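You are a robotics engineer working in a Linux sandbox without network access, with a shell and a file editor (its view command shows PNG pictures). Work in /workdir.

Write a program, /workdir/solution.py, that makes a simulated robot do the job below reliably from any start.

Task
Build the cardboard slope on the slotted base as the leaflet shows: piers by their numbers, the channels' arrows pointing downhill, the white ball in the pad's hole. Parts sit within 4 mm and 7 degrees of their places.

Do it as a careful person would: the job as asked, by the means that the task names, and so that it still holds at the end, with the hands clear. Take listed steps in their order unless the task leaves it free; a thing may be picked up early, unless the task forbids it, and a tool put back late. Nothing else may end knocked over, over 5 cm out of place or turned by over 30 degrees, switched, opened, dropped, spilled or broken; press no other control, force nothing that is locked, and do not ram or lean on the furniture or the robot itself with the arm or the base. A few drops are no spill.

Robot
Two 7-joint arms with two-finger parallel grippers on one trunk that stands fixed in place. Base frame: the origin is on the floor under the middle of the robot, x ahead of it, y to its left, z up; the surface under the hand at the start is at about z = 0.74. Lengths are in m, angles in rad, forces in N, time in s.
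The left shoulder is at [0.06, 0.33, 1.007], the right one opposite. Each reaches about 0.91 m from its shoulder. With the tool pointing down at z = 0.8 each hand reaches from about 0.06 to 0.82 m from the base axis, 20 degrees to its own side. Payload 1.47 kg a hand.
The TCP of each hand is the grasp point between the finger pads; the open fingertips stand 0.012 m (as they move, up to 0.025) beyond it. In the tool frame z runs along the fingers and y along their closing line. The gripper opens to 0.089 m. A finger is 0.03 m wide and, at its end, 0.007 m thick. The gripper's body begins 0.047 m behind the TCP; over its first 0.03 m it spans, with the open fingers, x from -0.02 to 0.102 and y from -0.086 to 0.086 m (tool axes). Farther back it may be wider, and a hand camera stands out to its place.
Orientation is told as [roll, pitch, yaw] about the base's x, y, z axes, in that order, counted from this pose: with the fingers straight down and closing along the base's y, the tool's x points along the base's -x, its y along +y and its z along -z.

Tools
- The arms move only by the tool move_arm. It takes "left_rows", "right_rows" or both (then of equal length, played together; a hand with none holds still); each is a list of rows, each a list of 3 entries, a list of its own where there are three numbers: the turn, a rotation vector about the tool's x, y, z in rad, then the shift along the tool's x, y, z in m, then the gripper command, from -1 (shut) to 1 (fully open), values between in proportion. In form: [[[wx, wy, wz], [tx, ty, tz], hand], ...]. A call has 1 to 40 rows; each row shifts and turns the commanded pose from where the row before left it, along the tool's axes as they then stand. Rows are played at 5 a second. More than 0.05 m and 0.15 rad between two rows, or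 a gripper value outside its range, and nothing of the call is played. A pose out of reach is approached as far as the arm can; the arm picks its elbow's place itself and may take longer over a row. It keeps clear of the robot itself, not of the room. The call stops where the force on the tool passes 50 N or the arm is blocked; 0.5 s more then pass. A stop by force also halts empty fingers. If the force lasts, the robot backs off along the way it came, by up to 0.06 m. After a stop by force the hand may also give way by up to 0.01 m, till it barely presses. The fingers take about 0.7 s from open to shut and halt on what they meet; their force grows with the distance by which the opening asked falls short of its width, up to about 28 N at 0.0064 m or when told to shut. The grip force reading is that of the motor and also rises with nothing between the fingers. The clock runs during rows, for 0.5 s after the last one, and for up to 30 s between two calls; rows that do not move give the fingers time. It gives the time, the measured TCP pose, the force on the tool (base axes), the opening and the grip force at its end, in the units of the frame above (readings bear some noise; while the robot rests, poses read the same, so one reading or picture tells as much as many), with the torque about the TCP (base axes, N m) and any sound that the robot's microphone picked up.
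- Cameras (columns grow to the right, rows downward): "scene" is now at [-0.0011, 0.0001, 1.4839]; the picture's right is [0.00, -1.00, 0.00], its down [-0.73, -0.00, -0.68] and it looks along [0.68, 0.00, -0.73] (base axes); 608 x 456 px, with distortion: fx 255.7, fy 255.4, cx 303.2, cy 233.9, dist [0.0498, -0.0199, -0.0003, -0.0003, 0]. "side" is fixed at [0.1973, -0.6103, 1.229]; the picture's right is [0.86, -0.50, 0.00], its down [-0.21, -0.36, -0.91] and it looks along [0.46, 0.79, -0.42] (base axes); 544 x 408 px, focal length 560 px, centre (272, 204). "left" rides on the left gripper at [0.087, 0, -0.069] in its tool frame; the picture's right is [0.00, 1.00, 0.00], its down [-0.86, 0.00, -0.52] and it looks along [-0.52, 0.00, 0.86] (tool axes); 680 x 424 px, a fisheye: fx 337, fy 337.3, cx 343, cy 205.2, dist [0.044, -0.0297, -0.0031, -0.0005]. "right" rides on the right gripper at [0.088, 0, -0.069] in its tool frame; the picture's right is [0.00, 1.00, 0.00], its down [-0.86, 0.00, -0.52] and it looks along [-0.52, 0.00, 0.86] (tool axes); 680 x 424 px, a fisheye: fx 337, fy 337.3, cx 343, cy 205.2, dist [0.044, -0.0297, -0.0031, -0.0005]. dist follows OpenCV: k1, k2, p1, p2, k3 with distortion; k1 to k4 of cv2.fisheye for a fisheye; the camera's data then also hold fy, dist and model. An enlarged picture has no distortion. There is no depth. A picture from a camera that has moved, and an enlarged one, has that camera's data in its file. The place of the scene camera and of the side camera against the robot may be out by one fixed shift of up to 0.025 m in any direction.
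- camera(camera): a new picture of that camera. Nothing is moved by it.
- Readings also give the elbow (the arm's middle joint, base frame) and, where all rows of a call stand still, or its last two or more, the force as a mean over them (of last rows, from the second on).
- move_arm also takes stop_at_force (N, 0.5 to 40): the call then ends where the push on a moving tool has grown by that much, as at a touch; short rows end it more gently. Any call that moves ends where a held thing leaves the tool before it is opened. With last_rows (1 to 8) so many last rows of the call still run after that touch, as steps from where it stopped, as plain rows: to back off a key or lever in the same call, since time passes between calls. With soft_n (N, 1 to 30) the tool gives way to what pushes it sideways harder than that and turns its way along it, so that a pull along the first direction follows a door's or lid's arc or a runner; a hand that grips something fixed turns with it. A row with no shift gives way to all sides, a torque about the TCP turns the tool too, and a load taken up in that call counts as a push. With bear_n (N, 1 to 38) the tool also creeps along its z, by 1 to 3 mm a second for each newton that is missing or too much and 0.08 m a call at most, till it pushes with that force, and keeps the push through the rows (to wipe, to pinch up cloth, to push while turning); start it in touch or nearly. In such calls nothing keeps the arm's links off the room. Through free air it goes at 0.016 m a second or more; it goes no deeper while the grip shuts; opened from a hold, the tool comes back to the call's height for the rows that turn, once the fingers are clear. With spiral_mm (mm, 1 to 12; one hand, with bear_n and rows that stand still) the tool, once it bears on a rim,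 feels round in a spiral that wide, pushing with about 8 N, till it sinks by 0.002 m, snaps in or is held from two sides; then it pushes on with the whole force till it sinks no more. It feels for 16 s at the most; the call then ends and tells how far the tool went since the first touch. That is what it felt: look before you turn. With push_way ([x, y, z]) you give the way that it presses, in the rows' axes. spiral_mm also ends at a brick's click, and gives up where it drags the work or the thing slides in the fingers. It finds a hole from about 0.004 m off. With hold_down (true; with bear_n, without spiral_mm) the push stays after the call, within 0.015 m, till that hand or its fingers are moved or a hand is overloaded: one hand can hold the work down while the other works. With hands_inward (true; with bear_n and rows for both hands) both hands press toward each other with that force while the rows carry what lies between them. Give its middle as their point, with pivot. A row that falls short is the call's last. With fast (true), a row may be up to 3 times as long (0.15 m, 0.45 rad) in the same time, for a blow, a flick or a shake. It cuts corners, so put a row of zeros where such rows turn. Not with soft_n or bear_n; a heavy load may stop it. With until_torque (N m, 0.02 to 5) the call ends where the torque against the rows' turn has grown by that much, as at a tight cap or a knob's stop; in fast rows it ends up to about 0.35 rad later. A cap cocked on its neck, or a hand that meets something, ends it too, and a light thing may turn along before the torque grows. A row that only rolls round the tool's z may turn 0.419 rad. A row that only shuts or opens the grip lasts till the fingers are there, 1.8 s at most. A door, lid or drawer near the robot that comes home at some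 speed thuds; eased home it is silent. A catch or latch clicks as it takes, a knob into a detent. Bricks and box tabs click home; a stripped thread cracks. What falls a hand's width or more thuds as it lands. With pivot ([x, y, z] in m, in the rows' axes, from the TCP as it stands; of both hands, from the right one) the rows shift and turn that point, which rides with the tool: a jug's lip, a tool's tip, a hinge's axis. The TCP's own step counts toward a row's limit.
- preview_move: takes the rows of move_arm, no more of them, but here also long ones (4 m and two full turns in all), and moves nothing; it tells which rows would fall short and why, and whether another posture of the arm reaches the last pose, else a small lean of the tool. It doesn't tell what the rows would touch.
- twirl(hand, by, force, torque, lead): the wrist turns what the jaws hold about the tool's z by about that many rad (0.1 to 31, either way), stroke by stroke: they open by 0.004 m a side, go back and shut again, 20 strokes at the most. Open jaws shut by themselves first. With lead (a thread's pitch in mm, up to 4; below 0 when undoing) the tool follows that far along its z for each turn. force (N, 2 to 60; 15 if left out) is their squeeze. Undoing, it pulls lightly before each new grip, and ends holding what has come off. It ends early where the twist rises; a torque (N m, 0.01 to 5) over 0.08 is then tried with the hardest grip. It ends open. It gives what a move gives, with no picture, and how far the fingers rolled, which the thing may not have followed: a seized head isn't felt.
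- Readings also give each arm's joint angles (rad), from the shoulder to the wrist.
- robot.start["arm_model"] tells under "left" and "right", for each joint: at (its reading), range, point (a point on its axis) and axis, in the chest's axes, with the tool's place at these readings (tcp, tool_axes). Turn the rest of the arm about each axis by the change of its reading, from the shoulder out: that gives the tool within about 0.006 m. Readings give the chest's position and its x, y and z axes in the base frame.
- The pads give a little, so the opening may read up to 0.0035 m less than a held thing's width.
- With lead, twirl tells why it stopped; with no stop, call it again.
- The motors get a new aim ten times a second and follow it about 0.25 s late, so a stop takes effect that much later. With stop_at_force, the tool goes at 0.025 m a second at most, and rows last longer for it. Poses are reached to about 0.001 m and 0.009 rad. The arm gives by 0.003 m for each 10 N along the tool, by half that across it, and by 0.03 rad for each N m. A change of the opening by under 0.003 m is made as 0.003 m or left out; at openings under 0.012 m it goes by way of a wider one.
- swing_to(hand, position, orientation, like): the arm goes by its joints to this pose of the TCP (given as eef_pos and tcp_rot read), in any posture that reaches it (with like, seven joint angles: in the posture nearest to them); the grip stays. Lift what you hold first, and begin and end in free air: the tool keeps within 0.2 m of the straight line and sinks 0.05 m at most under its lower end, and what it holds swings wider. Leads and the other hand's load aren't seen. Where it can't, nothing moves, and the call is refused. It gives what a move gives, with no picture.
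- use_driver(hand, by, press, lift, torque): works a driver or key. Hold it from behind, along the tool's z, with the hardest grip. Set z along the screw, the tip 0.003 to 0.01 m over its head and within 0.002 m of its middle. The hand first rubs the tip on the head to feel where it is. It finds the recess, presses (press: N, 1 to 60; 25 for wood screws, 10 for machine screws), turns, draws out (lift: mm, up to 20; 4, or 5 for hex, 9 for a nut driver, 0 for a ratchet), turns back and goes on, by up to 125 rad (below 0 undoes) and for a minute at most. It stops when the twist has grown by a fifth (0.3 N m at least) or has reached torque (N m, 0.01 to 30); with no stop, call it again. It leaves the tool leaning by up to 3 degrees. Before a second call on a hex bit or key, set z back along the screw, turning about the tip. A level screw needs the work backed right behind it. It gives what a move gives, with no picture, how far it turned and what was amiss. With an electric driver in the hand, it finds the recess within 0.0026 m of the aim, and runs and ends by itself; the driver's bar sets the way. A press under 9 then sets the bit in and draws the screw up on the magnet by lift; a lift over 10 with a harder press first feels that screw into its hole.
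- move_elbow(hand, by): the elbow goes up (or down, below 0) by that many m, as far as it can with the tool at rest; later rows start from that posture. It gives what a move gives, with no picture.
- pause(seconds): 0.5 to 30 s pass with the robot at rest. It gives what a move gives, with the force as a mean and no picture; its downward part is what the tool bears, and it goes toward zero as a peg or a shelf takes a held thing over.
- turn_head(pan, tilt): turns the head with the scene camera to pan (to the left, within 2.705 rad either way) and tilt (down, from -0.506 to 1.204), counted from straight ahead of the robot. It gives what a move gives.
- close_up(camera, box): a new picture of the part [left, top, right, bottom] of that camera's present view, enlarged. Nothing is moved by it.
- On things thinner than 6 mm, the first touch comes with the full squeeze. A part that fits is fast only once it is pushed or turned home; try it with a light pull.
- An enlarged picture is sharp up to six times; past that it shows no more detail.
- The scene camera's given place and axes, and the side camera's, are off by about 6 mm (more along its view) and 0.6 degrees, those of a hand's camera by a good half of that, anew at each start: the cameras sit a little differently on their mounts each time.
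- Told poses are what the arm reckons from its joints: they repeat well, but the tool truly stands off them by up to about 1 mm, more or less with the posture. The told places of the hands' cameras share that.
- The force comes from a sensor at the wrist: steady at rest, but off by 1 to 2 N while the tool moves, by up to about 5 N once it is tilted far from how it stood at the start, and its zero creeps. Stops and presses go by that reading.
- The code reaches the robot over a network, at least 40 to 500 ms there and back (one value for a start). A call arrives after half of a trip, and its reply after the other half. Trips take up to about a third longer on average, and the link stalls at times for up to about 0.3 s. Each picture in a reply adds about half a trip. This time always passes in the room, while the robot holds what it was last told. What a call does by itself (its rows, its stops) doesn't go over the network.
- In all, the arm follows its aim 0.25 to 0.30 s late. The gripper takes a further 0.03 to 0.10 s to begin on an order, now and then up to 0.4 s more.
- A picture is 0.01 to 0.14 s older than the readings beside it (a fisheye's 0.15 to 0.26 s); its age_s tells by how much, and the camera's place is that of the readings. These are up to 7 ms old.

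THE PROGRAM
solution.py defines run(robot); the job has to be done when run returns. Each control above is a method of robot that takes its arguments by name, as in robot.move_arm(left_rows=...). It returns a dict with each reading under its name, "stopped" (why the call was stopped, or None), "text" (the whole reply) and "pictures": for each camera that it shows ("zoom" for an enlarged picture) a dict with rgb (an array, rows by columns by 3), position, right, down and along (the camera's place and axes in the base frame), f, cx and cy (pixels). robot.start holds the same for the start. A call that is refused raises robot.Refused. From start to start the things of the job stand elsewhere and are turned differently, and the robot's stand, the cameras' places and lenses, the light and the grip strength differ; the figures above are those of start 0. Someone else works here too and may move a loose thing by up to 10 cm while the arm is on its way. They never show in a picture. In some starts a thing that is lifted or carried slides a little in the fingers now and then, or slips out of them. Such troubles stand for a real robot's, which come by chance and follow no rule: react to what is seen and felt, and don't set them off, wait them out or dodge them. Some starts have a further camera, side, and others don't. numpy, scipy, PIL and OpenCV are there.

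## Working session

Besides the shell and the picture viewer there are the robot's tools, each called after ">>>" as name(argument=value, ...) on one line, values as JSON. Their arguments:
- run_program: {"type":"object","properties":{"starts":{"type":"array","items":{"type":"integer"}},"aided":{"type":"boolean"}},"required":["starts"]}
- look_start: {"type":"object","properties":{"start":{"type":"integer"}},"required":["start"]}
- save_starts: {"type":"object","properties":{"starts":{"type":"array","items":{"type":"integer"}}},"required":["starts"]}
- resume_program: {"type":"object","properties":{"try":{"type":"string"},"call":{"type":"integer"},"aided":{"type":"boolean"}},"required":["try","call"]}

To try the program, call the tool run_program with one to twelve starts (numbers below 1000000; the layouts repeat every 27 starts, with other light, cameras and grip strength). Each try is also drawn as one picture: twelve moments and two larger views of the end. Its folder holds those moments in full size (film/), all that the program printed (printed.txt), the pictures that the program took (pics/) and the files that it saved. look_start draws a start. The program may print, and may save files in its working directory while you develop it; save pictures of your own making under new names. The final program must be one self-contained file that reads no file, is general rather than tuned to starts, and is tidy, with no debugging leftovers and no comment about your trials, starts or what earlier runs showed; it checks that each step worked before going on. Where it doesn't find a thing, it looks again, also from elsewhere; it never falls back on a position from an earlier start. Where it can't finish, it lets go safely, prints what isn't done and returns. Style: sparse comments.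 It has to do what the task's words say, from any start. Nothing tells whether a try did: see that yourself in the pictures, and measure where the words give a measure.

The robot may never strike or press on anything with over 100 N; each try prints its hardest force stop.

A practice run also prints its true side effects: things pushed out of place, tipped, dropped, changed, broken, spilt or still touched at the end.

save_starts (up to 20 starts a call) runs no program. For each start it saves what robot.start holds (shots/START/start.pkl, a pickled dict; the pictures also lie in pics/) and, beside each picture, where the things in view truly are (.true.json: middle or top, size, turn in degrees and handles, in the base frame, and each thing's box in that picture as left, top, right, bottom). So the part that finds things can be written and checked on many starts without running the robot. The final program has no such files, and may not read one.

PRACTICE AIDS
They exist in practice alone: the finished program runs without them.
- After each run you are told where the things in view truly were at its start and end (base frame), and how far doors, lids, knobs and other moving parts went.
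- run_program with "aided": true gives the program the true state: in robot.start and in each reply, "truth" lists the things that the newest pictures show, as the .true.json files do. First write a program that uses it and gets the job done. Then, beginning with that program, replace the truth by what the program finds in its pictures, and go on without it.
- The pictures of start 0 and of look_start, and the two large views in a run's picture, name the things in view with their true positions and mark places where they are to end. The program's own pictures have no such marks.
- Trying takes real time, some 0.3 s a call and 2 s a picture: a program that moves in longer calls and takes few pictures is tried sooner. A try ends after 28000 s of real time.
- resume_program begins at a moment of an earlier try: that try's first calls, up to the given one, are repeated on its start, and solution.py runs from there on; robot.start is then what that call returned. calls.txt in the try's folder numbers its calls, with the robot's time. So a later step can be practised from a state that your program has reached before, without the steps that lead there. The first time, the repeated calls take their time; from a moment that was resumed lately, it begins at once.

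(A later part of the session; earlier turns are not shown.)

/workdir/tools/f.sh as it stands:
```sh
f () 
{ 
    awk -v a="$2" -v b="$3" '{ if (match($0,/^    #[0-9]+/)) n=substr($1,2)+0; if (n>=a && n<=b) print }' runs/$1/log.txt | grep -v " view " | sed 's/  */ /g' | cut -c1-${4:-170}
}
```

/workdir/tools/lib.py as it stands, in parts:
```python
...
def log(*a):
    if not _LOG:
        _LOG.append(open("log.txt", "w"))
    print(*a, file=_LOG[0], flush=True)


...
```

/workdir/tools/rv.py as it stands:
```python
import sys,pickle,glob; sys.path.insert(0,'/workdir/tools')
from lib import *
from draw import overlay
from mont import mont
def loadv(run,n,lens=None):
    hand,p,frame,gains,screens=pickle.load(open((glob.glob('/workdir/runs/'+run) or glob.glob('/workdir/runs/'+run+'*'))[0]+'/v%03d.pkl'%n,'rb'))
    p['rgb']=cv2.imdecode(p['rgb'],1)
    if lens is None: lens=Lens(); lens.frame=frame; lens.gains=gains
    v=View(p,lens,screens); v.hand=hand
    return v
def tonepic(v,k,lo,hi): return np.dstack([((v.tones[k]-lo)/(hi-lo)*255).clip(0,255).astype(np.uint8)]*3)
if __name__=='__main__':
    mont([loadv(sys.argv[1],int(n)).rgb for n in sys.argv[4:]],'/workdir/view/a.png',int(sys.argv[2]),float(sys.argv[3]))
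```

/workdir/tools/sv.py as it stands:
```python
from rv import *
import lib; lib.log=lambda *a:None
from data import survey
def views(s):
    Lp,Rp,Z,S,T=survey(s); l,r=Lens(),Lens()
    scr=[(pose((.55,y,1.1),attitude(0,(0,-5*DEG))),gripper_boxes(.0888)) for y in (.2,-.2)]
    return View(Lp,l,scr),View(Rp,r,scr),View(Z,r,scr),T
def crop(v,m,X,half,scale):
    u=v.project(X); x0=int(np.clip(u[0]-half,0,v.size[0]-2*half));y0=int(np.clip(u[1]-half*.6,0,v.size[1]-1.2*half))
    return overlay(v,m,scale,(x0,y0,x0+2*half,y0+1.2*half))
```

```bash
cd /workdir; source tools/f.sh; f 022_start14 84 104 260; echo; f 022_start2 776 790 260; grep -c "NOTE unwind" runs/019*/log.txt
```

```text
 #84 160s l [579.7 92. 943. ] y-179.2 l[-0.4 0.2] w6.0/27 F[-0.5 0.7 0.2] e0.25 J[ 0.6 0.4 -0.3 1.6 0.1 1.1 0.4] 
NOTE test drop pier 2 1 0.77
 #85 162s l [558.8 36.5 849.1] y179.8 l[-0.5 0.3] w9.9/0 F[0.2 0.2 0.2] e0.22 J[ 0.7 0.5 -0.2 1.7 0.1 0.9 0.4] 
 TEXT heard: thud
SETBACK pier 2 the pier 2 slipped from the fingers
FIND pier 2 [569. 65. 912.]
 #86 163s l [559.1 36.9 894.4] y179.8 l[-0.5 0.2] w9.9/0 F[0.5 0.3 0. ] e0.23 J[ 0.7 0.4 -0.2 1.7 0.1 1. 0.5] 
 #87 165s r [ 549.9 -230.8 1048.3] y90.0 l[15. 0.1] w88.8/0 F[ 0.1 0. -0.3] e-0.32 J[ 0.5 0. -0.4 1.8 0.3 1.3 1.6] 
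 #88 171s l [ 440.1 150.3 1080.3] y-5.4 l[-0.2 -5. ] w88.8/0 F[ 0.3 0.8 -0.1] e0.35 J[ 0.7 -0.3 -0.2 2. -0.1 1.3 -2.7] 
 #90 172s r [ 550.3 -315.4 1048.5] y90.2 l[15.1 0.2] w88.8/0 F[ 0. 0.1 -0.3] e-0.33 J[ 0.4 0.1 -0.5 1.8 0.3 1.4 1.4] 
 #91 174s l [510. 56.8 970.8] y7.4 l[-0.4 0.1] w88.8/0 F[0.2 0.3 0.2] e0.27 J[ 0.7 0.2 -0.1 1.8 0. 1.2 -2.5] 
 #93 178s l [569.5 4.8 971.3] y90.1 l[-0.1 0.2] w88.8/0 F[-0.4 0.5 0.5] e0.21 J[ 0.8 0.5 -0.3 1.4 0.1 1.3 -1.1] 
 #95 184s l [568.5 125.2 971.4] y-89.8 l[-0.5 -0.2] w88.8/0 F[ 0. -0.2 -0.1] e0.23 J[ 1.1 0.4 -0.9 1.7 0.3 1.2 1.8] 
 fallen pier 2 0.9 [579.5 90.1 758.6] [ 0.2 0.1 -89.2] vs truth [ 0.4 -0.9 0.6] {'centre': [0.579, 0.091, 0.802], 'yaw': -89.0, 'tilt': 0, 'foot_top_z': [0.758, 0.846]}
== pier 2 right cost 0.0 grip [ 0. 0. 72.8] [-180. 0. 90.] open 20 to base [558.8 39. 746. ] [ 0. 0. -90.2]
 #97 189s l [ 440.2 323.2 1043.6] y-91.4 l[-14.1 0.7] w88.8/0 F[-0.1 0. 0.6] e0.45 J[ 0.9 -0.5 -0.8 2.2 -0.1 1.3 1.7] stopped in row 9 (left hand): the arm was blocked (forearm o
SETBACK pier 2 the left arm was stopped: stopped in row 9 (left hand): the arm was blocked (forearm on something outside); the commanded pose is now the measured one
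== pier 2 right cost 0.0 grip [ 0. 0. 72.8] [-180. 0. 90.] open 20 to base [558.8 39. 746. ] [ 0. 0. -90.2]
NOTE unwind left [ 0.91 -0.52 -0.84 2.15 -0.14 1.33 1.71]
 #98 192s l [ 440. 339.9 1049.8] y-90.2 l[-15.1 -0.2] w88.8/0 F[0. 0.2 0.5] e0.32 J[-0.2 -0.3 -0. 2.1 0.3 1.4 1.3] 
 #99 192s r [ 550. -315. 1048.4] y90.1 l[15. 0.1] w88.8/0 F[ 0.2 0. -0.1] e-0.33 J[ 0.4 0.1 -0.5 1.8 0.3 1.4 1.4] 
 #100 196s r [577.6 89.8 878.6] y-179.0 l[-0.2 0.1] w19.6/0 F[ 0.2 -0.2 -0.1] e-0.17 J[ 0.7 0.8 -0. 1.2 0. 1.2 0.7] 
 confirm pier 2 0.96 [-0.6 -1. -0.1] [-0.5 -0. -0. ] vs truth [-0.2 -0.3 0.4]
 #102 197s r [577.4 90.6 877.5] y-179.1 l[-0.1 0.1] w19.6/0 F[ 0.1 0.1 -0.1] e-0.17 J[ 0.7 0.8 -0. 1.2 0. 1.2 0.7] {'stop_at_force': 6} 
 confirm pier 2 0.99 [ 0. -0.4 0.6] [-0.3 -0. 0. ] vs truth [-0.4 -0.4 1. ]
 #104 198s r [579.2 91. 881.5] y-179.0 l[-0. 0.4] w19.6/0 F[ 0.6 0.2 -0.2] e-0.17 J[ 0.7 0.8 -0. 1.1 0. 1.2 0.7] 

 #777 1650s l [499.3 128.2 969.6] y14.6 l[ 0. -0.1] w88.9/0 F[-0.6 0.1 -0.2] e0.48 J[ 2.4 -1.2 -1.2 1.9 -1.1 1.8 -1.7] 
 #779 1653s l [558. 83.6 969.9] y90.1 l[0.2 0. ] w88.9/0 F[-0.3 0. -0.5] e0.42 J[ 2.6 -1.1 -1.5 1.6 -1.1 1.6 -0.5] 
 #781 1659s l [557. 204. 970.1] y-89.6 l[-0.1 0.1] w88.9/0 F[-0.2 -0.1 -0.2] e0.43 J[ 2.2 -0.6 -1.7 1.8 -0.6 1.3 2.3] 
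 fallen upper channel 0.93 [557.5 111.4 810.3] [ 1.1 41.5 90. ] vs truth [-1.3 -0.3 0.4] {'centre': [0.559, 0.118, 0.817], 'yaw': 90.0, 'tilt': 41, 'foot_top_z': [0.753, 0.88]}
== upper channel left cost 4.2 grip [-11.6 -0. 29.5] [180. 8. -0.] open 42 to base [557.6 144.8 826.4] [ 0. 8.3 -89.7]
 #783 1664s l [557.2 204.1 970.2] y-89.7 l[-0. 0.1] w88.9/0 F[-0.4 0.2 -0.1] e0.43 J[ 2.2 -0.6 -1.7 1.8 -0.6 1.3 2.3] 
 #784 1666s l [558.1 133.5 919.8] y-90.0 l[-42. 1.1] w42.0/0 F[-0.5 0.1 -0.2] e0.54 J[ 2. -1.1 -1.6 2. -0.5 0.8 2.1] stopped in row 7 (left hand): the arm was blocked; the comma
SETBACK upper channel the left arm was stopped: stopped in row 7 (left hand): the arm was blocked; the commanded pose is now the measured one
== upper channel left cost 4.5 grip [ 3.4 0. 29.5] [180. -8. 180.] open 42 to base [557.6 144.8 826.4] [ 0. 8.3 -89.7]
 #785 1667s l [557.9 133.2 920. ] y-90.1 l[-42.1 1.2] w42.0/0 F[-0.7 -0.1 -0.4] e0.54 J[ 2. -1.1 -1.6 2. -0.5 0.8 2.1] 
 #786 1669s l [557.5 131. 920.7] y-99.3 l[-42.2 1.1] w42.3/0 F[-0.6 0. -0.5] e0.54 J[ 2. -1.1 -1.6 2. -0.5 0.8 2. ] stopped in row 3 (left hand): the arm was blocked (forearm o
SETBACK upper channel the left arm was stopped: stopped in row 3 (left hand): the arm was blocked (forearm on something outside); the commanded pose is now the measured one
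== upper channel left cost 5.8 grip [-10. 0. 31.1] [180. -24. -0.] open 42 to base [557.6 144.8 826.4] [ 0. 8.3 -89.7]
 #787 1670s l [557.6 130.2 921.2] y-99.3 l[-42.2 1.1] w42.3/0 F[-0.4 0. -0.1] e0.54 J[ 2. -1.1 -1.6 2. -0.5 0.8 2. ] 
 #788 1672s l [558.8 124.7 895. ] y-90.5 l[-17.9 0.9] w42.3/0 F[-0.8 -0.2 -0.2] e0.46 J[ 2.3 -0.8 -1.8 2. -0.6 0.9 2.3] 
 confirm upper channel 0.94 [-0.4 -0.5 -0.7] [-0.1 0.4 0. ] vs truth [-0.9 -1. 0.1]
 #790 1674s l [559.5 124.1 916.2] y-90.6 l[-17.9 0.8] w42.3/0 F[-0.6 0.1 -0.1] e0.46 J[ 2.3 -0.8 -1.7 1.9 -0.6 1. 2.3] {'stop_at_force': 6} 
runs/019_start1/log.txt:1
runs/019_start10/log.txt:0
runs/019_start11/log.txt:0
runs/019_start12/log.txt:0
runs/019_start13/log.txt:0
runs/019_start2/log.txt:0
runs/019_start3/log.txt:0
runs/019_start5/log.txt:1
runs/019_start6/log.txt:0
runs/019_start7/log.txt:0
runs/019_start8/log.txt:3
runs/019_start9/log.txt:0
```

```bash
cd /workdir; cat > solution.py <<'EOF'
import numpy as np
def show(r):
    for h in ("left","right"):
        print(h, "%.1f"%r["time"], np.round(r[h+"_eef_pos"],4), np.round(r[h+"_joint angles"],2), np.round(r[h+"_elbow"],3))
def run(robot):
    show(robot.start)
    for h in ("left","right"):
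      for k in range(2):
        try:
            r = robot.move_elbow(hand=h, by=0.2)
            print(r["stopped"], r["text"][:200].splitlines()[:2]); show(r)
        except robot.Refused as e:
            print("refused", e)
EOF
sed -n 94,97p runs/022_start14/calls.txt | cut -c1-200; sed -n 364,366p runs/022_start6/calls.txt | cut -c1-200
```

```text
94 177.9 s close_up
95 183.8 s move_arm
96 183.9 s close_up
97 189.4 s move_arm
364 722.8 s close_up
365 725.7 s move_arm
366 727.5 s move_arm
```

>>> resume_program(try="022_start14", call=95)

```text
start 14: the program ran to its end; ended at 188 s after 4 calls; force stops 0; side effects: none; picture: runs/023_start14/film.png
truly, at the start (base frame, m): card pier middle [0.655, 0.157, 0.798], turned -86.0 degrees; card pier middle [0.647, 0.277, 0.79], turned -86.0 degrees; card pier middle [0.658, 0.118, 0.776], turned -86.0 degrees; card pier middle [0.65, 0.237, 0.769], turned -86.0 degrees; card backstop middle [0.653, 0.197, 0.776], turned -86.0 degrees; card channel middle [0.653, -0.085, 0.749], turned 113.0 degrees; card channel middle [0.751, -0.157, 0.749], turned -92.0 degrees; target pad middle [0.492, -0.192, 0.748], turned -13.0 degrees; white ball middle [0.654, -0.349, 0.749], turned -35.0 degrees; pier holder middle [0.653, 0.197, 0.749], turned -86.0 degrees; metal spacer middle [0.576, -0.448, 0.76], turned -90.0 degrees; orange ball middle [0.532, -0.472, 0.755], turned 90.0 degrees; ball rest middle [0.724, -0.315, 0.745], turned -90.0 degrees; metal spacer middle [0.624, -0.448, 0.76], turned -90.0 degrees; metal spacer middle [0.576, -0.496, 0.76], turned -90.0 degrees
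truly, at the end (base frame, m): card pier middle [0.559, 0.15, 0.798], turned -90.0 degrees; card pier middle [0.579, 0.091, 0.802], turned -89.0 degrees; card pier middle [0.658, 0.113, 0.776], turned -87.0 degrees; card pier middle [0.651, 0.234, 0.769], turned -86.0 degrees; card backstop middle [0.653, 0.194, 0.776], turned -86.0 degrees; card channel middle [0.653, -0.085, 0.749], turned 113.0 degrees; card channel middle [0.751, -0.157, 0.749], turned -92.0 degrees; target pad middle [0.492, -0.192, 0.748], turned -13.0 degrees; white ball middle [0.654, -0.349, 0.749], turned -35.0 degrees; pier holder middle [0.653, 0.194, 0.749], turned -86.0 degrees; metal spacer middle [0.576, -0.448, 0.76], turned -90.0 degrees; metal spacer middle [0.624, -0.448, 0.76], turned -90.0 degrees; orange ball middle [0.532, -0.472, 0.755], turned 90.0 degrees; metal spacer middle [0.576, -0.496, 0.76], turned -90.0 degrees; metal spacer middle [0.624, -0.496, 0.76], turned -90.0 degrees; ball rest middle [0.724, -0.315, 0.745], turned -90.0 degrees
left 183.8 [0.5685 0.1252 0.9714] [ 1.11  0.36 -0.85  1.7   0.3   1.21  1.76] [0.156 0.226 1.269]
right 183.8 [ 0.5502 -0.3157  1.0486] [ 0.36  0.05 -0.46  1.76  0.29  1.37  1.4 ] [ 0.127 -0.33   1.297]
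None ['time: 184.9', 'left_eef_pos: [0.5686, 0.1251, 0.9712]']
left 184.9 [0.5686 0.1251 0.9712] [ 0.95  0.31 -0.65  1.7   0.21  1.19  1.81] [0.162 0.243 1.273]
right 184.9 [ 0.5501 -0.3157  1.0487] [ 0.36  0.05 -0.46  1.76  0.29  1.37  1.4 ] [ 0.127 -0.33   1.297]
None ['time: 185.9', 'left_eef_pos: [0.5685, 0.1251, 0.9711]']
left 185.9 [0.5685 0.1251 0.9711] [ 0.95  0.31 -0.65  1.7   0.21  1.19  1.81] [0.162 0.243 1.273]
right 185.9 [ 0.5501 -0.3157  1.0487] [ 0.36  0.05 -0.46  1.76  0.29  1.37  1.4 ] [ 0.127 -0.33   1.297]
None ['time: 186.9', 'left_eef_pos: [0.5685, 0.1251, 0.9711]']
left 186.9 [0.5685 0.1251 0.9711] [ 0.95  0.31 -0.65  1.7   0.21  1.19  1.81] [0.162 0.243 1.273]
right 186.9 [ 0.5501 -0.3157  1.0487] [ 0.36  0.05 -0.46  1.76  0.29  1.37  1.4 ] [ 0.127 -0.33   1.297]
None ['time: 187.9', 'left_eef_pos: [0.5685, 0.1251, 0.9711]']
left 187.9 [0.5685 0.1251 0.9711] [ 0.95  0.31 -0.65  1.7   0.21  1.19  1.81] [0.162 0.243 1.273]
right 187.9 [ 0.5501 -0.3157  1.0487] [ 0.36  0.05 -0.46  1.76  0.29  1.37  1.4 ] [ 0.127 -0.33   1.297]
```

```bash
cd /workdir; cat > tools/j3.py <<'EOF'
import re,sys,glob,numpy as np
for d in sorted(glob.glob(f"runs/{sys.argv[1]}_start*")):
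    out={"l":[], "r":[]}; e=[]
    for line in open(d+"/log.txt"):
        m=re.match(r"    #(\d+) \d+s ([lr]) .* e(-?[\d.]+) J\[([^\]]*)\]",line)
        if m and int(m[1])>4:
            out[m[2]].append(float(m[4].split()[2]))
            if m[2]=="l": e.append(float(m[3]))
    print(d, {k:(min(v),max(v), round(np.mean(np.abs(v)>0.55),2)) for k,v in out.items()}, "elbow", max(e))
EOF
python tools/j3.py 019; grep -l "blocked" runs/01[5-9]*/log.txt runs/02*/log.txt
```

```text
runs/019_start1 {'l': (-0.6, 0.3, np.float64(0.01)), 'r': (-1.7, -0.0, np.float64(0.26))} elbow 0.38
runs/019_start10 {'l': (-0.5, 0.3, np.float64(0.0)), 'r': (-0.4, 0.3, np.float64(0.0))} elbow 0.37
runs/019_start11 {'l': (-0.5, 0.2, np.float64(0.0)), 'r': (-0.4, 0.5, np.float64(0.0))} elbow 0.38
runs/019_start12 {'l': (-0.4, 0.3, np.float64(0.0)), 'r': (-0.5, 0.4, np.float64(0.0))} elbow 0.35
runs/019_start13 {'l': (-0.3, 0.2, np.float64(0.0)), 'r': (-0.8, -0.0, np.float64(0.09))} elbow 0.35
runs/019_start2 {'l': (-0.4, 0.2, np.float64(0.0)), 'r': (-0.7, 0.4, np.float64(0.03))} elbow 0.36
runs/019_start3 {'l': (-0.5, 0.2, np.float64(0.0)), 'r': (-0.5, 0.4, np.float64(0.0))} elbow 0.36
runs/019_start5 {'l': (-0.4, 0.1, np.float64(0.0)), 'r': (-0.7, 0.6, np.float64(0.12))} elbow 0.36
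runs/019_start6 {'l': (-0.5, 0.2, np.float64(0.0)), 'r': (-0.6, 0.4, np.float64(0.01))} elbow 0.37
runs/019_start7 {'l': (-0.3, 0.2, np.float64(0.0)), 'r': (-0.5, 0.4, np.float64(0.0))} elbow 0.35
runs/019_start8 {'l': (-2.6, 1.2, np.float64(0.47)), 'r': (-0.9, 1.6, np.float64(0.07))} elbow 0.44
runs/019_start9 {'l': (-0.3, 0.2, np.float64(0.0)), 'r': (-0.6, -0.0, np.float64(0.1))} elbow 0.35
runs/022_start14/log.txt
runs/022_start2/log.txt
```

```bash
cd /workdir; for d in runs/01[7-9]* runs/02[0-2]*; do grep -H -B3 "slipped" $d/log.txt | grep -v "test drop" | sed 's/  */ /g' | cut -c1-200 | grep -v "022_" ; done | head -60; grep -H "isn't where" runs/01[7-9]*/log.txt runs/02*/log.txt
```

```text
runs/018_start0/log.txt- #64 143s l [644.3 338.3 839.3] y177.4 l[ 0.2 -0. ] w6.1/28 F[ 0.2 0. -0.3] e0.31 J[ 0.1 0.5 -0.2 1.7 0.1 0.9 -0.1] 
runs/018_start0/log.txt- #65 147s l [559.7 190.6 871.4] y179.6 l[0.1 0.4] w0.0/23 F[0.4 0.4 2.2] e0.29 J[ 0.4 0.3 -0.1 2. 0. 0.9 0.2] stopped in row 14 (left hand): the held thing left the tool;
runs/018_start0/log.txt- TEXT stopped in row 14 (left hand): the held thing left the tool; the commanded pose is now the measured one
runs/018_start0/log.txt:SETBACK pier 2 the pier 2 slipped from the fingers
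--
runs/018_start0/log.txt- #127 280s l [638.6 178.6 819.2] y177.0 l[0.2 0.1] w6.1/28 F[ 0.3 0.1 -0.1] e0.25 J[ 0.5 0.6 -0.3 1.7 0.2 0.9 0.1] 
runs/018_start0/log.txt- #128 283s l [557.1 138.7 826.4] y179.9 l[0.1 0.1] w0.0/22 F[0. 0.1 0.5] e0.25 J[ 0.6 0.4 -0.2 2. 0.1 0.8 0.3] stopped in row 12 (left hand): the held thing left the tool;
runs/018_start0/log.txt- TEXT stopped in row 12 (left hand): the held thing left the tool; the commanded pose is now the measured one
runs/018_start0/log.txt:SETBACK pier 3 the pier 3 slipped from the fingers
runs/019_start1/log.txt- #162 295s l [625.1 167.5 926.1] y176.5 l[ 0.2 -0.3] w0.0/23 F[0.3 0.5 0.1] e0.28 J[ 0.3 0.4 -0. 1.6 0. 1.1 0.2] stopped in row 9 (left hand): the held thing left the tool; 
runs/019_start1/log.txt- TEXT heard: thud
runs/019_start1/log.txt- TEXT stopped in row 9 (left hand): the held thing left the tool; the commanded pose is now the measured one
runs/019_start1/log.txt:SETBACK backstop the backstop slipped from the fingers
runs/019_start10/log.txt- at grip [ 0.2 -0.7 0.1] [-0.6 -0. 0.2] 
runs/019_start10/log.txt- #88 145s l [690.9 132.3 798.6] y177.5 l[-0.3 0. ] w5.9/27 F[ 0.2 0.1 -0.2] e0.25 J[ 0.3 0.8 -0. 1.3 0. 1. 0.2] 
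runs/019_start10/log.txt- #89 147s l [691.3 132.2 816.6] y177.5 l[-0.2 0. ] w5.9/0 F[ 0. 0.1 -0.1] e0.25 J[ 0.3 0.8 -0. 1.3 0. 1. 0.2] 
runs/019_start10/log.txt:SETBACK pier 3 the pier 3 slipped from the fingers
--
--
--
--
--
--
--
--
--
--
--
--
--
--
--
--
--
--
--
--
--
--
--
--
--
--
--
--
--
--
--
runs/018_start0/log.txt:SETBACK pier 3 the pier 3 isn't where it was
runs/018_start0/log.txt:SETBACK pier 3 the pier 3 isn't where it was
runs/018_start0/log.txt:SETBACK pier 3 the pier 3 isn't where it was
runs/018_start0/log.txt:SETBACK pier 3 the pier 3 isn't where it was
runs/018_start0/log.txt:SETBACK pier 3 the pier 3 isn't where it was
runs/018_start0/log.txt:SETBACK pier 3 the pier 3 isn't where it was
runs/018_start0/log.txt:SETBACK pier 3 the pier 3 isn't where it was
runs/018_start0/log.txt:SETBACK pier 3 the pier 3 isn't where it was
runs/018_start0/log.txt:SETBACK pier 3 the pier 3 isn't where it was
runs/018_start0/log.txt:STUCK pier 3 the pier 3 isn't where it was
runs/018_start4/log.txt:SETBACK pier 2 the pier 2 isn't where it was
runs/019_start5/log.txt:SETBACK pad the pad isn't where it was
runs/019_start8/log.txt:SETBACK pad the pad isn't where it was
runs/019_start8/log.txt:SETBACK pad the pad isn't where it was
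runs/019_start8/log.txt:SETBACK pad the pad isn't where it was
runs/019_start8/log.txt:SETBACK upper channel the upper channel isn't where it was
runs/019_start8/log.txt:SETBACK upper channel the upper channel isn't where it was
runs/019_start8/log.txt:SETBACK upper channel the upper channel isn't where it was
runs/022_start2/log.txt:SETBACK lower channel the lower channel isn't where it was
runs/022_start2/log.txt:SETBACK lower channel the lower channel isn't where it was
runs/022_start2/log.txt:SETBACK lower channel the lower channel isn't where it was
runs/022_start2/log.txt:SETBACK lower channel the lower channel isn't where it was
runs/022_start2/log.txt:SETBACK lower channel the lower channel isn't where it was
runs/022_start2/log.txt:SETBACK lower channel the lower channel isn't where it was
runs/022_start2/log.txt:STUCK lower channel the lower channel isn't where it was
runs/022_start2/log.txt:SETBACK upper channel the upper channel isn't where it was
runs/022_start6/log.txt:SETBACK pad the pad isn't where it wasgrep: runs/020_start24/log.txt: No such file or directory
```

```bash
cd /workdir; for s in 2 6 9 14; do echo "--- $s"; awk '/== ball/{f=1} f' runs/022_start$s/log.txt | grep -v "^    #" | sed 's/  */ /g' | cut -c1-170 | head -24; done
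```

```text
--- 2
== ball right cost 3.6 grip [-1.4 -3.9 19.6] [180. -12. 70.] open 33 to base [ 559. -118.5 780.9] [-11.3 4.1 19.9]
NOTE unwind left [ 1.83 -0.57 -1.47 1.77 -0.34 1.35 1.98]
 confirm ball 1.0 [-0.8 0.2 0. ] [0. 0. 0.] vs truth [-0.5 0.7 0.5]
 confirm ball 1.0 [ 0.5 -0.4 0. ] [0. 0. 0.] vs truth [0. 0.3 0.5]
 at grip [-0.1 -0.2 -0.2] [ 0.1 0.1 -0.1] 
NOTE test drop ball 0 0.99
 TEXT heard: thud
SETBACK ball the ball slipped from the fingers
FIND ball [ 585. -125. 877.]
seek ball 1.0 [ 739.4 -167.4 749.5] [0. 0. 0.]
 confirm ball 0.92 [0.6 1.1 0. ] [0. 0. 0.] vs truth [ 1. -0.3 0.5]
== ball right cost 3.6 grip [-1.4 -3.9 19.6] [-180. 12. -110.] open 33 to base [ 559. -118.5 780.9] [-11.3 4.1 19.9]
 confirm ball 0.92 [-1. 0.9 0. ] [0. 0. 0.] vs truth [-0. 0.6 0.5]
 confirm ball 0.84 [1. 0.6 0. ] [0. 0. 0.] vs truth [0.9 1.3 0.5]
 at grip [-0.2 0.7 0.6] [0.2 0. 0.1] 
 inspect ball base 0.94 [-0.1 0.6 -0.9] [ 0. 0. -0.1] part 0.95 [-0.3 -0.2 -0.2] [-0. -0. 0.] dev [-2.8 -6.3 18.3] [-0. -0. 0.] vs truth [-0.3 1. 0.3]
 inspect ball base 0.89 [ 0.4 -0.1 -0.7] [ 0. 0. -0.1] part 0.85 [-0.5 0.2 -0. ] [ 0. -0. 0.] dev [-0.8 -1.7 5.6] [-0. -0. -0.] vs truth [-0.6 0.8 -0.9]
 ready [-0.8 -1.7 5.6] [-0. -0. -0.]
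 down [-0.4 -1.3 3.9] [-0. -0. -0.]
 inspect ball base 0.90 [ 0.3 0. -0.5] [ 0. 0. -0.1] part 0.85 [ 0.1 -0.4 0.3] [ 0. 0. -0.] dev [-0.4 -1.7 4. ] [-0. -0. -0.] vs truth [-0.2 0.7 -0.3]
 inspect ball base 0.93 [ 0.3 0.2 -0.1] [ 0. 0. -0.1] part 0.85 [0.5 0.3 0.2] [ 0. -0. -0.] dev [-1.3 -3.2 13.9] [-0. -0. -0.] vs truth [-0.3 1. -0.8]
 inspect ball base 0.86 [ 0.1 0.1 -0.4] [ 0. 0. -0.1] part 0.85 [-0.1 0.4 -0.3] [ 0. -0. -0.] dev [-1.3 -2.6 6.1] [-0. -0. -0.] vs truth [-0.6 1.2 -0.9]
 ready [-0.7 -1.5 6.7] [-0. -0. -0.]
 down [-0.3 -1.1 3.7] [-0. 0. -0.]
--- 6
== ball right cost 6.0 grip [ 0. 3.3 20.2] [-180. -22. -90.] open 33 to base [ 559.2 -117.9 780.9] [22. 0. 0.]
 confirm ball 1.0 [2.1 1.1 0. ] [0. 0. 0.] vs truth [0.8 1.5 0.5]
 confirm ball 1.0 [-1.4 -0.6 0. ] [0. 0. 0.] vs truth [-0.6 0.9 0.5]
 at grip [ 1.1 0.2 -0.3] [ 0. -0.4 0.2] 
NOTE test drop ball 1 0.7
 TEXT heard: thud
SETBACK ball the ball slipped from the fingers
FIND ball [ 563. -149. 877.]
seek ball 0.67 [651.2 250.3 749.5] [0. 0. 0.]
 confirm ball 0.5 [-0.5 1.1 0. ] [0. 0. 0.] vs truth [ 87.7 390.3 -33.5]
seek ball 0.48 [ 708. -488.8 749.5] [0. 0. 0.]
 confirm ball 0.36 [ 4.6 -2.4 0. ] [0. 0. 0.] vs truth [ 149.5 -352.2 -33.5]
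seek ball 0.52 [ 704.9 -471.3 749.5] [0. 0. 0.]
 confirm ball 0.56 [4.8 1.3 0. ] [0. 0. 0.] vs truth [ 146.7 -331.1 -33.5]
seek ball 0.52 [ 715.8 -462.9 749.5] [0. 0. 0.]
 confirm ball 0.28 [-4.2 -5.5 0. ] [0. 0. 0.] vs truth [ 148.6 -329.3 -33.5]
seek ball 0.48 [ 637.6 -473.8 749.5] [0. 0. 0.]
 confirm ball 0.24 [-4. 1.2 0. ] [0. 0. 0.] vs truth [ 70.6 -333.6 -33.5]
seek ball 0.46 [ 637.3 -525.8 749.5] [0. 0. 0.]
 confirm ball 0.23 [-3.8 2.1 0. ] [0. 0. 0.] vs truth [ 70.5 -384.7 -33.5]
seek ball 0.44 [ 637.8 -422.8 749.5] [0. 0. 0.]
 confirm ball 0.24 [-3.9 0. 0. ] [0. 0. 0.] vs truth [ 70.9 -283.8 -33.5]
seek ball 0.69 [ 743. -486.1 749.5] [0. 0. 0.]
 confirm ball 0.35 [-0.7 2. 0. ] [0. 0. 0.] vs truth [ 179.3 -345.1 -33.5]
--- 9
== ball right cost 6.2 grip [-2.1 2.5 20.2] [180. -22. -50.] open 33 to base [557.3 -18.7 780.9] [ 17.2 13.9 -38. ]
 confirm ball 1.0 [-1.1 -0.3 0. ] [0. 0. 0.] vs truth [-0.8 1.1 0.5]
 confirm ball 1.0 [0.2 0.9 0. ] [0. 0. 0.] vs truth [-0.6 2. 0.5]
 at grip [0.4 0.5 0.2] [-0.3 -0.1 -0.1] 
NOTE test drop ball 0 0.26
SETBACK ball the ball slipped from the fingers
FIND ball [598. -59. 878.]
seek ball 0.96 [ 759. -226.4 749.5] [0. 0. 0.]
 confirm ball 0.92 [2. 1.6 0. ] [0. 0. 0.] vs truth [-0. 0.2 0.5]
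== ball right cost 6.2 grip [-2.1 2.5 20.2] [180. 22. 130.] open 33 to base [557.3 -18.7 780.9] [ 17.2 13.9 -38. ]
 confirm ball 0.92 [-1.5 1. 0. ] [0. 0. 0.] vs truth [-1.5 1.3 0.5]
 confirm ball 0.96 [ 2.2 -0.7 0. ] [0. 0. 0.] vs truth [0.7 0.6 0.5]
 at grip [ 0.2 -0.2 0.2] [-0.2 0.1 -0. ] 
 inspect ball base 1.00 [0.2 1.1 0.5] [ 0. 0. -0.2] part 0.90 [0.5 0.1 1. ] [ 0. 0. -0.] dev [-5. 2.8 16.4] [-0. -0. 0.] vs truth [0. 0.4 0.7]
 inspect ball base 1.00 [0. 1.5 0.8] [ 0. 0. -0.2] part 1.00 [0.3 0. 0.2] [ 0. -0. -0.] dev [-1.2 0. 3.8] [-0. 0. 0.] vs truth [0.8 0.2 0.5]
 ready [-1. 1.3 5. ] [-0. -0. 0.]
 down [0.2 0. 0.5] [-0. -0. 0.]
 inspect ball base 1.00 [-0. 1.4 0.7] [ 0. 0. -0.] part 1.00 [-0. 0.2 0.5] [0. 0. 0.] dev [-0. 0.2 0.5] [0. 0. 0.] vs truth [1. 0.8 1.1]
--- 14
== ball right cost 6.0 grip [ 0.6 3.2 20.2] [180. 22. 80.] open 33 to base [ 556.9 -167.7 781. ] [21.7 -3.7 9.2]
 confirm ball 0.96 [1.1 0.2 0. ] [0. 0. 0.] vs truth [0.1 0.8 0.5]
 confirm ball 0.88 [-0.1 -0.3 0. ] [0. 0. 0.] vs truth [0. 0.4 0.5]
 at grip [ 0.2 -0.4 -0.9] [ 0.1 0.2 -0.1] 
NOTE test drop ball 0 0.9
 TEXT heard: thud
SETBACK ball the ball slipped from the fingers
FIND ball [ 584. -219. 877.]
seek ball 1.0 [ 652.4 -347.3 749.5] [0. 0. 0.]
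 confirm ball 0.88 [ 0.6 -0. 0. ] [0. 0. 0.] vs truth [-1.1 0.7 0.5]
== ball right cost 6.0 grip [ 0.6 3.2 20.2] [ 180. -22. -100.] open 33 to base [ 556.9 -167.7 781. ] [21.7 -3.7 9.2]
 confirm ball 1.0 [0.1 2.2 0. ] [0. 0. 0.] vs truth [-0.9 2.8 0.5]
 confirm ball 1.0 [ 0.3 -0.6 0. ] [0. 0. 0.] vs truth [-0.7 2.2 0.5]
 at grip [-0.1 0.3 0.4] [ 0.2 -0.2 -0.1] 
 inspect ball base 0.93 [-0.3 -0.8 -0. ] [0. 0. 0.1] part 1.00 [-1. -0.5 0.1] [-0. 0. -0.] dev [-1.3 7.2 18.6] [ 0. 0. -0.] vs truth [-0.7 1.3 -0.3]
 inspect ball base 1.00 [-0. -0.8 -0. ] [0. 0. 0.1] part 1.00 [-0.7 0.2 -0.4] [-0. 0. -0.] dev [0.4 3.8 6.3] [ 0. 0. -0.] vs truth [-1.4 1.8 -0.8]
 ready [-0.1 2.4 5.9] [ 0. 0. -0.]
 down [-0.5 0.6 -0.6] [ 0. 0. -0.]
 inspect ball base 0.92 [-0.4 -0.1 -0. ] [ 0. 0. -0.1] part 1.00 [-0.2 -0.2 1.4] [-0. 0. -0.] dev [-0.2 -0.2 1.4] [-0. 0. -0.] vs truth [-1.2 0.2 1.1]
```

```bash
cd /workdir; python tools/brief.py 022 | cut -c1-1500
```

```text
022_start2: P1:L
   DROP0 [#42 slip] {f019 0.66 e1 t0 z798} P1:L56>t P1:L20~ P2:L
   DROP1 [#112 slip] {f041 0.48 e94} P2:L56>t P2:L21 P3:L
   DROP0 [#168 slip] {f057 0.42 e1 t0 z776} P3:L~~~ [#230 won't go in] {f081 0.56 e1 t0 z776} P3:L56>t P3:R21 [#268 poor pier 3 0.48] [#271 poor pier 3 0.41]~ P4:L [#294 missed] {f099 0.25 e29} {f102 0.12 e227} {f107 0.25 e25} {f112 0.03 e721} [#338 STUCK can't be found] pad:R
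   DROP1 [#351 slip] pad:R~ B:L
   DROP1 [#388 slip] {f129 0.98 e0 t0 z788} B:R56>t B:R20~~~ lo:R
   DROP0 [#473 slip] lo:R~~~ [#519 won't go in] lo:R~ [#545 didn't stay in its place] lo:R31 [#554 gone] {f184 0.94 e1 t19 z793} lo:L~ [#588 didn't stay in its place] lo:R99 [#597 gone] lo:R96 [#606 gone] lo:R96 [#616 gone] lo:R98 [#627 gone] lo:L96 [#637 gone] [#637 STUCK gone] up:R
   DROP0 [#651 slip] up:R [#675 didn't stay in its place] {f218 0.88 e1 t36 z810} up:L [#704 didn't stay in its place] {f227 0.45 e19} up:L [#716 gone] {f232 0.9 e2 t36 z810} up:L [#744 didn't stay in its place] {f241 0.48 e20} up:L [#764 poor upper channel 0.4] [#766 poor upper channel 0.37] [#772 didn't stay in its place] {f250 0.93 e1 t41 z817} up:L [#784 the left arm was stopped: stopped in row 7 (left hand): the arm was blocked] up:L [#786 the left arm was stopped: stopped in row 3 (left hand): the arm was blocked (forearm on so] up:L [#803 didn't stay in its place] {f260 0.43 e3 t36 z810} up:R [#815 the left arm was stopped: stopped in row 7 (left hand): the arm was blocked (forearm on so] [#815 STUCK the left arm was stopped: stopped in row 7 (left hand): the arm was blocked (forearm] ball:R
   DROP0 [#829 slip] ball:R #870 1810s
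022_start6: P1:L
   DROP0 [#42 slip] {f019 0.81 e2 t74 z779} P1:L P2:L
   DROP0 [#85 slip] {f033 0.0 e234} {f036 0.62 e1 t0 z790} P2:L P3:L
   DROP0 [#135 slip] {f050 0.26 e1 t0 z776} {f053 0.53 e1 t0 z776} P3:L P4:L
   DROP2 [#186 slip] {f067 0.92 e0 t0 z769} pad:R [#201 gone] pad:R
   DROP0 [#219 slip] pad:R~ B:L
   DROP1 [#258 slip] {f087 0.11 e210} {f090 0.99 e0 t0 z770} B:R56>t B:R20 [#302 missed] {f098 0.99 e1 t90 z743} B:R20 [#320 missed] {f104 0.98 e1 t90 z743} B:R20 [#338 missed] {f110 0.99 e1 t90 z743} B:R20 [#355 missed] {f116 0.99 e1 t90 z743} B:R21 lo:R
   DROP0 [#396 slip] lo:R up:R
   DROP1 [#430 slip] up:L ball:R
   DROP1 [#468 slip] [#495 STUCK can't be found] #500 960s
022_start9: P1:L
   DROP1 [#41 slip] {f019 0.96 e1 t90 z761} P1:R22 P2:L
   DROP0 [#86 slip] {f033 0.72 e12 t0 z790} P2:L [#106 poor pier 2 0.43]~ P3:L
   DROP2 [#132 slip] {f049 0.97 e2 t12 z781} P3:L~ P4:L
   DROP2 [#178 slip] {f065 0.92 e1 t14 z774} P4:L pad:R
   DROP1 [#224 slip] {f080 0.99 e1 t0 z770} pad:R B:L
   DROP1 [#268 slip] {f091 0.98 e2 t90 z766} B:L14 lo:R
   DROP0 [#316 slip] lo:R up:L
   DROP1 [#354 slip] {f115 0.99 e1 t138 z757} [#364 STUCK there is no way to grip] ball:R
   DROP0 [#378 slip] ball:R #406 809s
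022_start14: P1:L
   DROP0 [#42 slip] {f019 0.77 e0 t0 z798} P1:L P2:L
   DROP1 [#85 slip] {f033 0.9 e1 t0 z802} P2:R [#97 the left arm was stopped: stopped in row 9 (left hand): the arm was blocked (forearm on so] P2:R P3:L
   DROP2 [#131 slip] {f047 0.89 e1 t12 z781} P3:R~ P4:L
   DROP0 [#181 slip] {f063 0.0 e352} {f066 0.16 e343} {f070 0.3 e326} {f074 0.57 e2 t0 z769} [#218 STUCK there is no way to grip] pad:R
   DROP1 [#232 slip] {f081 1.0 e1 t0 z770} pad:R~ B:L
   DROP2 [#279 slip] {f093 0.97 e0 t14 z781} B:R lo:R
   DROP0 [#326 slip] lo:R up:R
   DROP0 [#361 slip] up:R ball:R
   DROP0 [#398 slip] ball:R #425 850s
```

```bash
cd /workdir; source tools/f.sh; f 022_start14 176 220 200 | grep -v "^ #1[89]\|^ #20"; cat tools/tf.py; cat tools/st.py | head -50
```

```text
 #176 324s l [649.9 232.4 824.4] y-175.5 l[-0.3 0.1] w20.5/0 F[0.3 0.9 0.9] e0.31 J[ 0.1 0.6 0.1 1.7 -0. 0.9 0.3] 
 #177 327s l [650.4 232. 788.5] y-175.5 l[-0.3 -0. ] w20.5/0 F[0.8 0.4 1.2] e0.30 J[ 0.1 0.6 0.1 1.7 -0. 0.8 0.3] {'stop_at_force': 5} 
 at grip [ 0.3 -0.1 -0.7] [ 0. -0. -0.1] 
 #178 328s l [650.1 232.2 788.7] y-175.5 l[-0.3 0.1] w6.0/27 F[0.5 1.1 1.4] e0.30 J[ 0.1 0.6 0.1 1.7 -0. 0.8 0.3] 
 #179 330s l [649.8 232.2 806.2] y-175.5 l[-0.3 0.1] w6.0/27 F[0.4 0.6 0.8] e0.30 J[ 0.1 0.6 0.1 1.7 -0. 0.9 0.3] 
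NOTE test drop pier 4 0 0.81
 TEXT heard: thud
SETBACK pier 4 the pier 4 slipped from the fingers
FIND pier 4 [565. -93. 891.]
 fallen pier 4 0.0 [ 558.4 -119.5 746. ] [ 0. 0. -90.1] vs truth [ -91.6 -352.5 -0.5] {'centre': [0.65, 0.233, 0.769], 'yaw': -86.0, 'tilt': 0, 'foot_top_z': [0.746, 0.791]}
 fallen pier 4 0.16 [ 839.6 -113.9 762.4] [ -2.5 -21.4 -19.4] vs truth [ 182.2 -343.2 14.3] {'centre': [0.65, 0.233, 0.769], 'yaw': -86.0, 'tilt': 0, 'foot_top_z': [0.746, 0.791]}
 fallen pier 4 0.3 [850.1 -78. 792. ] [ 74.2 -42.2 -35. ] vs truth [ 184.3 -326.4 27.6] {'centre': [0.65, 0.233, 0.769], 'yaw': -86.0, 'tilt': 0, 'foot_top_z': [0.746, 0.791]}
NOTE unwind right [ 0.84 0.06 -0.78 1.78 0.32 1.32 1.55]
 #210 409s r [ 550.2 -229.9 1049.9] y90.0 l[15.2 0.1] w88.8/0 F[0. 0.2 0. ] e-0.32 J[ 0.1 0. -0. 1.8 0.3 1.3 1.6] 
 #211 418s l [ 439.6 150.4 1079.9] y-5.6 l[-0.1 -4.8] w88.8/0 F[0.9 0.8 1.1] e0.35 J[ 0.6 -0.3 -0.1 2. -0.1 1.3 -2.7] 
 #213 419s r [ 550.1 -144.5 1049.7] y89.8 l[14.7 0.1] w88.8/0 F[0.1 0. 0.2] e-0.31 J[0.2 0.1 0. 1.7 0.3 1.3 1.8] 
 #214 422s l [605.5 210.4 969.3] y26.1 l[0.2 0.2] w88.8/0 F[0.6 1. 1. ] e0.29 J[ 0.4 0.3 -0.2 1.7 0.1 1.2 -2.5] 
 #216 424s l [659.3 176.6 970. ] y90.1 l[-0. 0.2] w88.8/0 F[0.9 0.8 1.4] e0.25 J[ 0.5 0.6 -0.4 1.3 0.2 1.3 -1.4] 
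 #218 430s l [659.4 296.4 969.9] y-90.2 l[-0.1 -0.2] w88.8/0 F[0.7 0.9 1.6] e0.23 J[ 0.7 0.6 -1. 1.4 0.5 1.4 1.3] 
 fallen pier 4 0.57 [650.2 231. 790.7] [-179.2 -0.5 -85. ] vs truth [ 0.5 -2.1 -0.8] {'centre': [0.65, 0.233, 0.769], 'yaw': -86.0, 'tilt': 0, 'foot_top_z': [0.746, 0.791]}
STUCK pier 4 there is no way to grip the pier 4
== pad right cost 1.0 grip [ 0. 0. 29.6] [180. 0. -90.] open 62 to base [ 558.2 -169. 758. ] [ 0. 0. 89.8]
 #220 439s l [ 549.6 211.3 1049.7] y-90.1 l[-15.3 0. ] w88.8/0 F[0.2 0.9 1.1] e0.30 J[ 1.1 0.1 -1.1 1.8 0.4 1.3 1.6] 
NOTE unwind left [ 1.13 0.09 -1.06 1.77 0.36 1.32 1.56]
from st import *
import time
def fallen(path):
    d,n=path.split('/')[-2],int(path[-7:-4])
    name,point,truth,frames=pickle.load(open(path,'rb'))
    vs,W=state(d,n)
    for v,f in zip(vs,frames): v.frame=f
    part=W.pop(name); part=part.at(part.frame)
    for t in W.values(): t.known=True
    return vs,part,list(W.values()),point,truth,W
def tr(truth,part):
    w={'pi':'pier','ba':'backstop','lo':'channel','up':'channel','pa':'pad'}[part.name[:2]]
    r=[t for t in truth or [] if w in t['name'] and 'holder' not in t['name'] and 'centre' in t and (part.name not in CARDS or abs(max(t['size'])*1000-max(HEIGHTS[part.name],52))<.5)]
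    return min(r,key=lambda t:np.linalg.norm(part.middle-t['centre'])) if r else None
if __name__=='__main__':
    ims=[]
    for p in sys.argv[2:]:
        vs,part,others,point,truth,W=fallen(p)
        t0=time.time()
        G=[W['base'].frame@seat(part.name)]+([W['holder'].frame@x for x in HOLDER_SLOTS] if part.name in CARDS and 'holder' in W else [])
        search_fallen(vs,part,others,point,G); F=search_fallen.ranks
        t=tr(truth,F[0]); tilt=lambda f:int(round(np.arccos(np.clip(f.frame[2,2],-1,1))/DEG))
        alt=[f for f in F if not f.is_at(F[0],4,10)][:1]
        print(p.split('runs/')[-1][:-4].replace('start','s'),part.name[:2]+part.name[-1],'%.1fs'%(time.time()-t0),'%.2f'%F[0].fit,'e%.0f'%np.abs((F[0].middle-t['centre'])*1000).max() if t else '-','t%d/%s'%(tilt(F[0]),t and t['tilt']),'far%.0f'%(np.linalg.norm(point[:2]-t['centre'][:2])*1000) if t else '',*['alt %.2f r%.2f t%d'%(f.fit,f.rank/F[0].rank,tilt(f)) for f in alt])
        if sys.argv[1]!='-':
            m=fit(vs,[F[0]],{F[0]:play(0,0)},others,(1.5,))
            ims+=[overlay(v,m,420/v.size[0]) for v in vs]
            if sys.argv[1]=='e': ims+=[cv2.resize(np.dstack([np.uint8(127+127*stray_cardboard(v,others))]*3),ims[-3+0].shape[1::-1]) for v in vs]
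    if ims: mont(ims,'/workdir/view/a.png',3,1.0)
from rv import *
import lib; lib.log=lambda *a:None
def shape_of(n):
    return {'base':BASE,'holder':HOLDER,'pad':PAD,'ball':BALL}.get(n) or CARDS.get(n) or (LEAFLET if n.startswith('leaf') else CHANNEL)
def state(run,n):
    d=(glob.glob('/workdir/runs/'+run) or glob.glob('/workdir/runs/'+run+'*'))[0]
    tag,nums,th=pickle.load(open(d+'/s%03d.pkl'%n,'rb'))
    W={a:Thing(a,shape_of(a),f) for a,f,c in th}
    for a,f,c in th:
        if c in W: W[a].own, W[a].carrier = inverse(W[c].frame) @ f, W[c]
    return [loadv(run+'/',k) if False else loadv(run,k) for k in nums],W
def show(run,n,names=None,size=450):
    vs,W=state(run,n); T=[t for t in W.values() if names is None or t.name in names]
    m=fit(vs,T,{T[0]:play(0,0)},list(W.values()),(1.5,))
    return [overlay(v,m,size/v.size[0]) for v in vs]
if __name__=='__main__':
    ims=[]
    for a in sys.argv[2:]:
        r,n=a.split(':'); ims+=show(r,int(n))
    mont(ims,'/workdir/view/a.png',int(sys.argv[1]),1.0)
```

```bash
cd /workdir; grep -h "^calibrated" runs/019*/log.txt runs/02[12]*/log.txt | awk '{print $3}' | sort | uniq -c | tr '\n' ' '; grep -h "^holder" runs/019*/log.txt | sed 's/  */ /g' | cut -c1-200 | head -12; cat tools/build.py; cat tools/t6.py | head -40
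```

```text
      1 0.78       9 0.99      24 1.0 holder 1.0 [659.5 290.9 740. ] [ 0. 0. 84.6] vs truth [-2.5 0.9 0. ] ['1 0.66', '2 0.62', '3 0.74', '4 0.50', 'p 0.66']
holder 0.99 [694.4 216.4 740. ] [ 0. 0. 87.8] vs truth [-0.6 -0.6 0. ] ['1 0.61', '2 0.58', '3 0.67', '4 0.46', 'p 0.55']
holder 1.0 [661.9 202.5 740. ] [ 0. 0. 75.7] vs truth [ 0.9 -1.5 0. ] ['1 0.69', '2 0.72', '3 0.63', '4 0.42', 'p 0.62']
holder 1.0 [665.6 173.4 740. ] [ 0. 0. 72.] vs truth [-0.4 -0.6 0. ] ['1 0.65', '2 0.71', '3 0.65', '4 0.40', 'p 0.61']
holder 1.0 [648. 251.2 740. ] [ 0. 0. -81.8] vs truth [0. 0.2 0. ] ['1 0.46', '2 0.55', '3 0.76', '4 0.46', 'p 0.59']
holder 0.99 [658.2 250. 740. ] [ 0. 0. -74.2] vs truth [-1.8 -1. 0. ] ['1 0.56', '2 0.50', '3 0.66', '4 0.34', 'p 0.52']
holder 1.0 [683.1 196.2 740. ] [ 0. 0. 83.2] vs truth [-0.9 0.2 0. ] ['1 0.50', '2 0.70', '3 0.63', '4 0.28', 'p 0.47']
holder 0.99 [674.3 292.9 740. ] [ 0. 0. 81.5] vs truth [-2.7 -0.1 0. ] ['1 0.53', '2 0.68', '3 0.61', '4 0.31', 'p 0.54']
holder 1.0 [700.1 246.9 740. ] [ 0. 0. -79.3] vs truth [-1.9 0.9 0. ] ['1 0.47', '2 0.60', '3 0.61', '4 0.25', 'p 0.43']
holder 1.0 [686.6 117.2 740. ] [ 0. 0. -77.1] vs truth [-0.4 0.2 0. ] ['1 0.65', '2 0.70', '3 0.87', '4 0.62', 'p 0.66']
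holder 1.0 [710.3 310.6 740. ] [ 0. 0. -73.5] vs truth [-0.7 -1.4 0. ] ['1 0.38', '2 0.68', '3 0.66', '4 0.37', 'p 0.52']
holder 0.99 [687.5 233.5 740. ] [ 0. 0. 70.1] vs truth [-1.5 -0.5 0. ] ['1 0.83', '2 0.72', '3 0.65', '4 0.55', 'p 0.69']
import glob,sys,re
def source(final=False,upto='zz'):
    out=''
    for f in sorted(glob.glob('/workdir/src/*.py')):
        name=f.split('/')[-1]
        if name>upto or (final and 'dbg' in name): continue
        out+=open(f).read()
    if final: out=''.join(l for l in out.splitlines(True) if '#DBG' not in l)
    return out.rstrip('\n')+'\n'
if __name__=='__main__':
    if 'lib' not in sys.argv: open('/workdir/solution.py','w').write(source('final' in sys.argv))
    open('/workdir/tools/lib.py','w').write(source())
from sv import *
import time
def layout(s):
    T=survey(s)[4]
    K,cl=pickle.load(open('/workdir/view/lay%d.pkl'%s,'rb')); K=dict(K)
    S=Scene()
    def put(n,f,c=None):
        S[n].put(S[n].at(f))
        if c: S[n].put(S[n].at(inverse(c.frame)@f,c))
    put('base',K['base']);put('leaflet 1',K['leaf0']);put('leaflet 2',K['leaf1'])
    def tf(t,z=TABLE): return flat(*t['centre'][:2],t['yaw']*DEG,z)
    ch=[]
    for t in sorted(T,key=lambda t:t['name']!='pier holder'):
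        n=t['name']
        if n=='pier holder': put('holder',tf(t))
        if n in('card pier','card backstop'):
            k=[k for k,h in HEIGHTS.items() if abs(h-t['size'][2]*1000)<.4][0]; put(k,tf(t,.746),S['holder'])
        if n=='card channel': ch.append(tf(t))
        if n=='target pad': put('pad',tf(t))
        if n=='white ball': put('ball',flat(*t['centre'][:2],0,.7495))
    ch.sort(key=lambda f:f[0,3])
    put('lower channel',ch[0]);put('upper channel',ch[1])
    keep=np.ones(len(cl),bool)
    for t in S.others(): keep&=box_distance(carry(inverse(t.frame),cl),t.shape.boxes)>.02
    S.clutter=cl[keep]
    return S
def run_plan(S,n,verbose=True):
    part=S[n]; out=''
    for k in range(4):
        p=S.plan(part,[])
        if not p: out+=n+' NONE '; break
        y,l=yaw_and_lean((part.frame@p.grip.tool)[:3,:3]); y2,l2=yaw_and_lean((p.goal.frame@p.grip.tool)[:3,:3])
        out+='%s:%s%.0f w%.0f l%.0f/%.0f%s '%(n[0]+n[-1],p.hand[0].upper(),p.cost,p.grip.width*1000,np.linalg.norm(l)/DEG,np.linalg.norm(l2)/DEG,{'base':'','holder':'>H','table':'>T'}[getattr(p.goal.carrier,'name','table')])
        part.put(p.goal)
        if S.in_place(part): break
    part.put(S.seat(part))
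    return out
if __name__=='__main__':
  for s in map(int,sys.argv[1:]):
    S=layout(s); t0=time.time(); print(s,end=' ')
```

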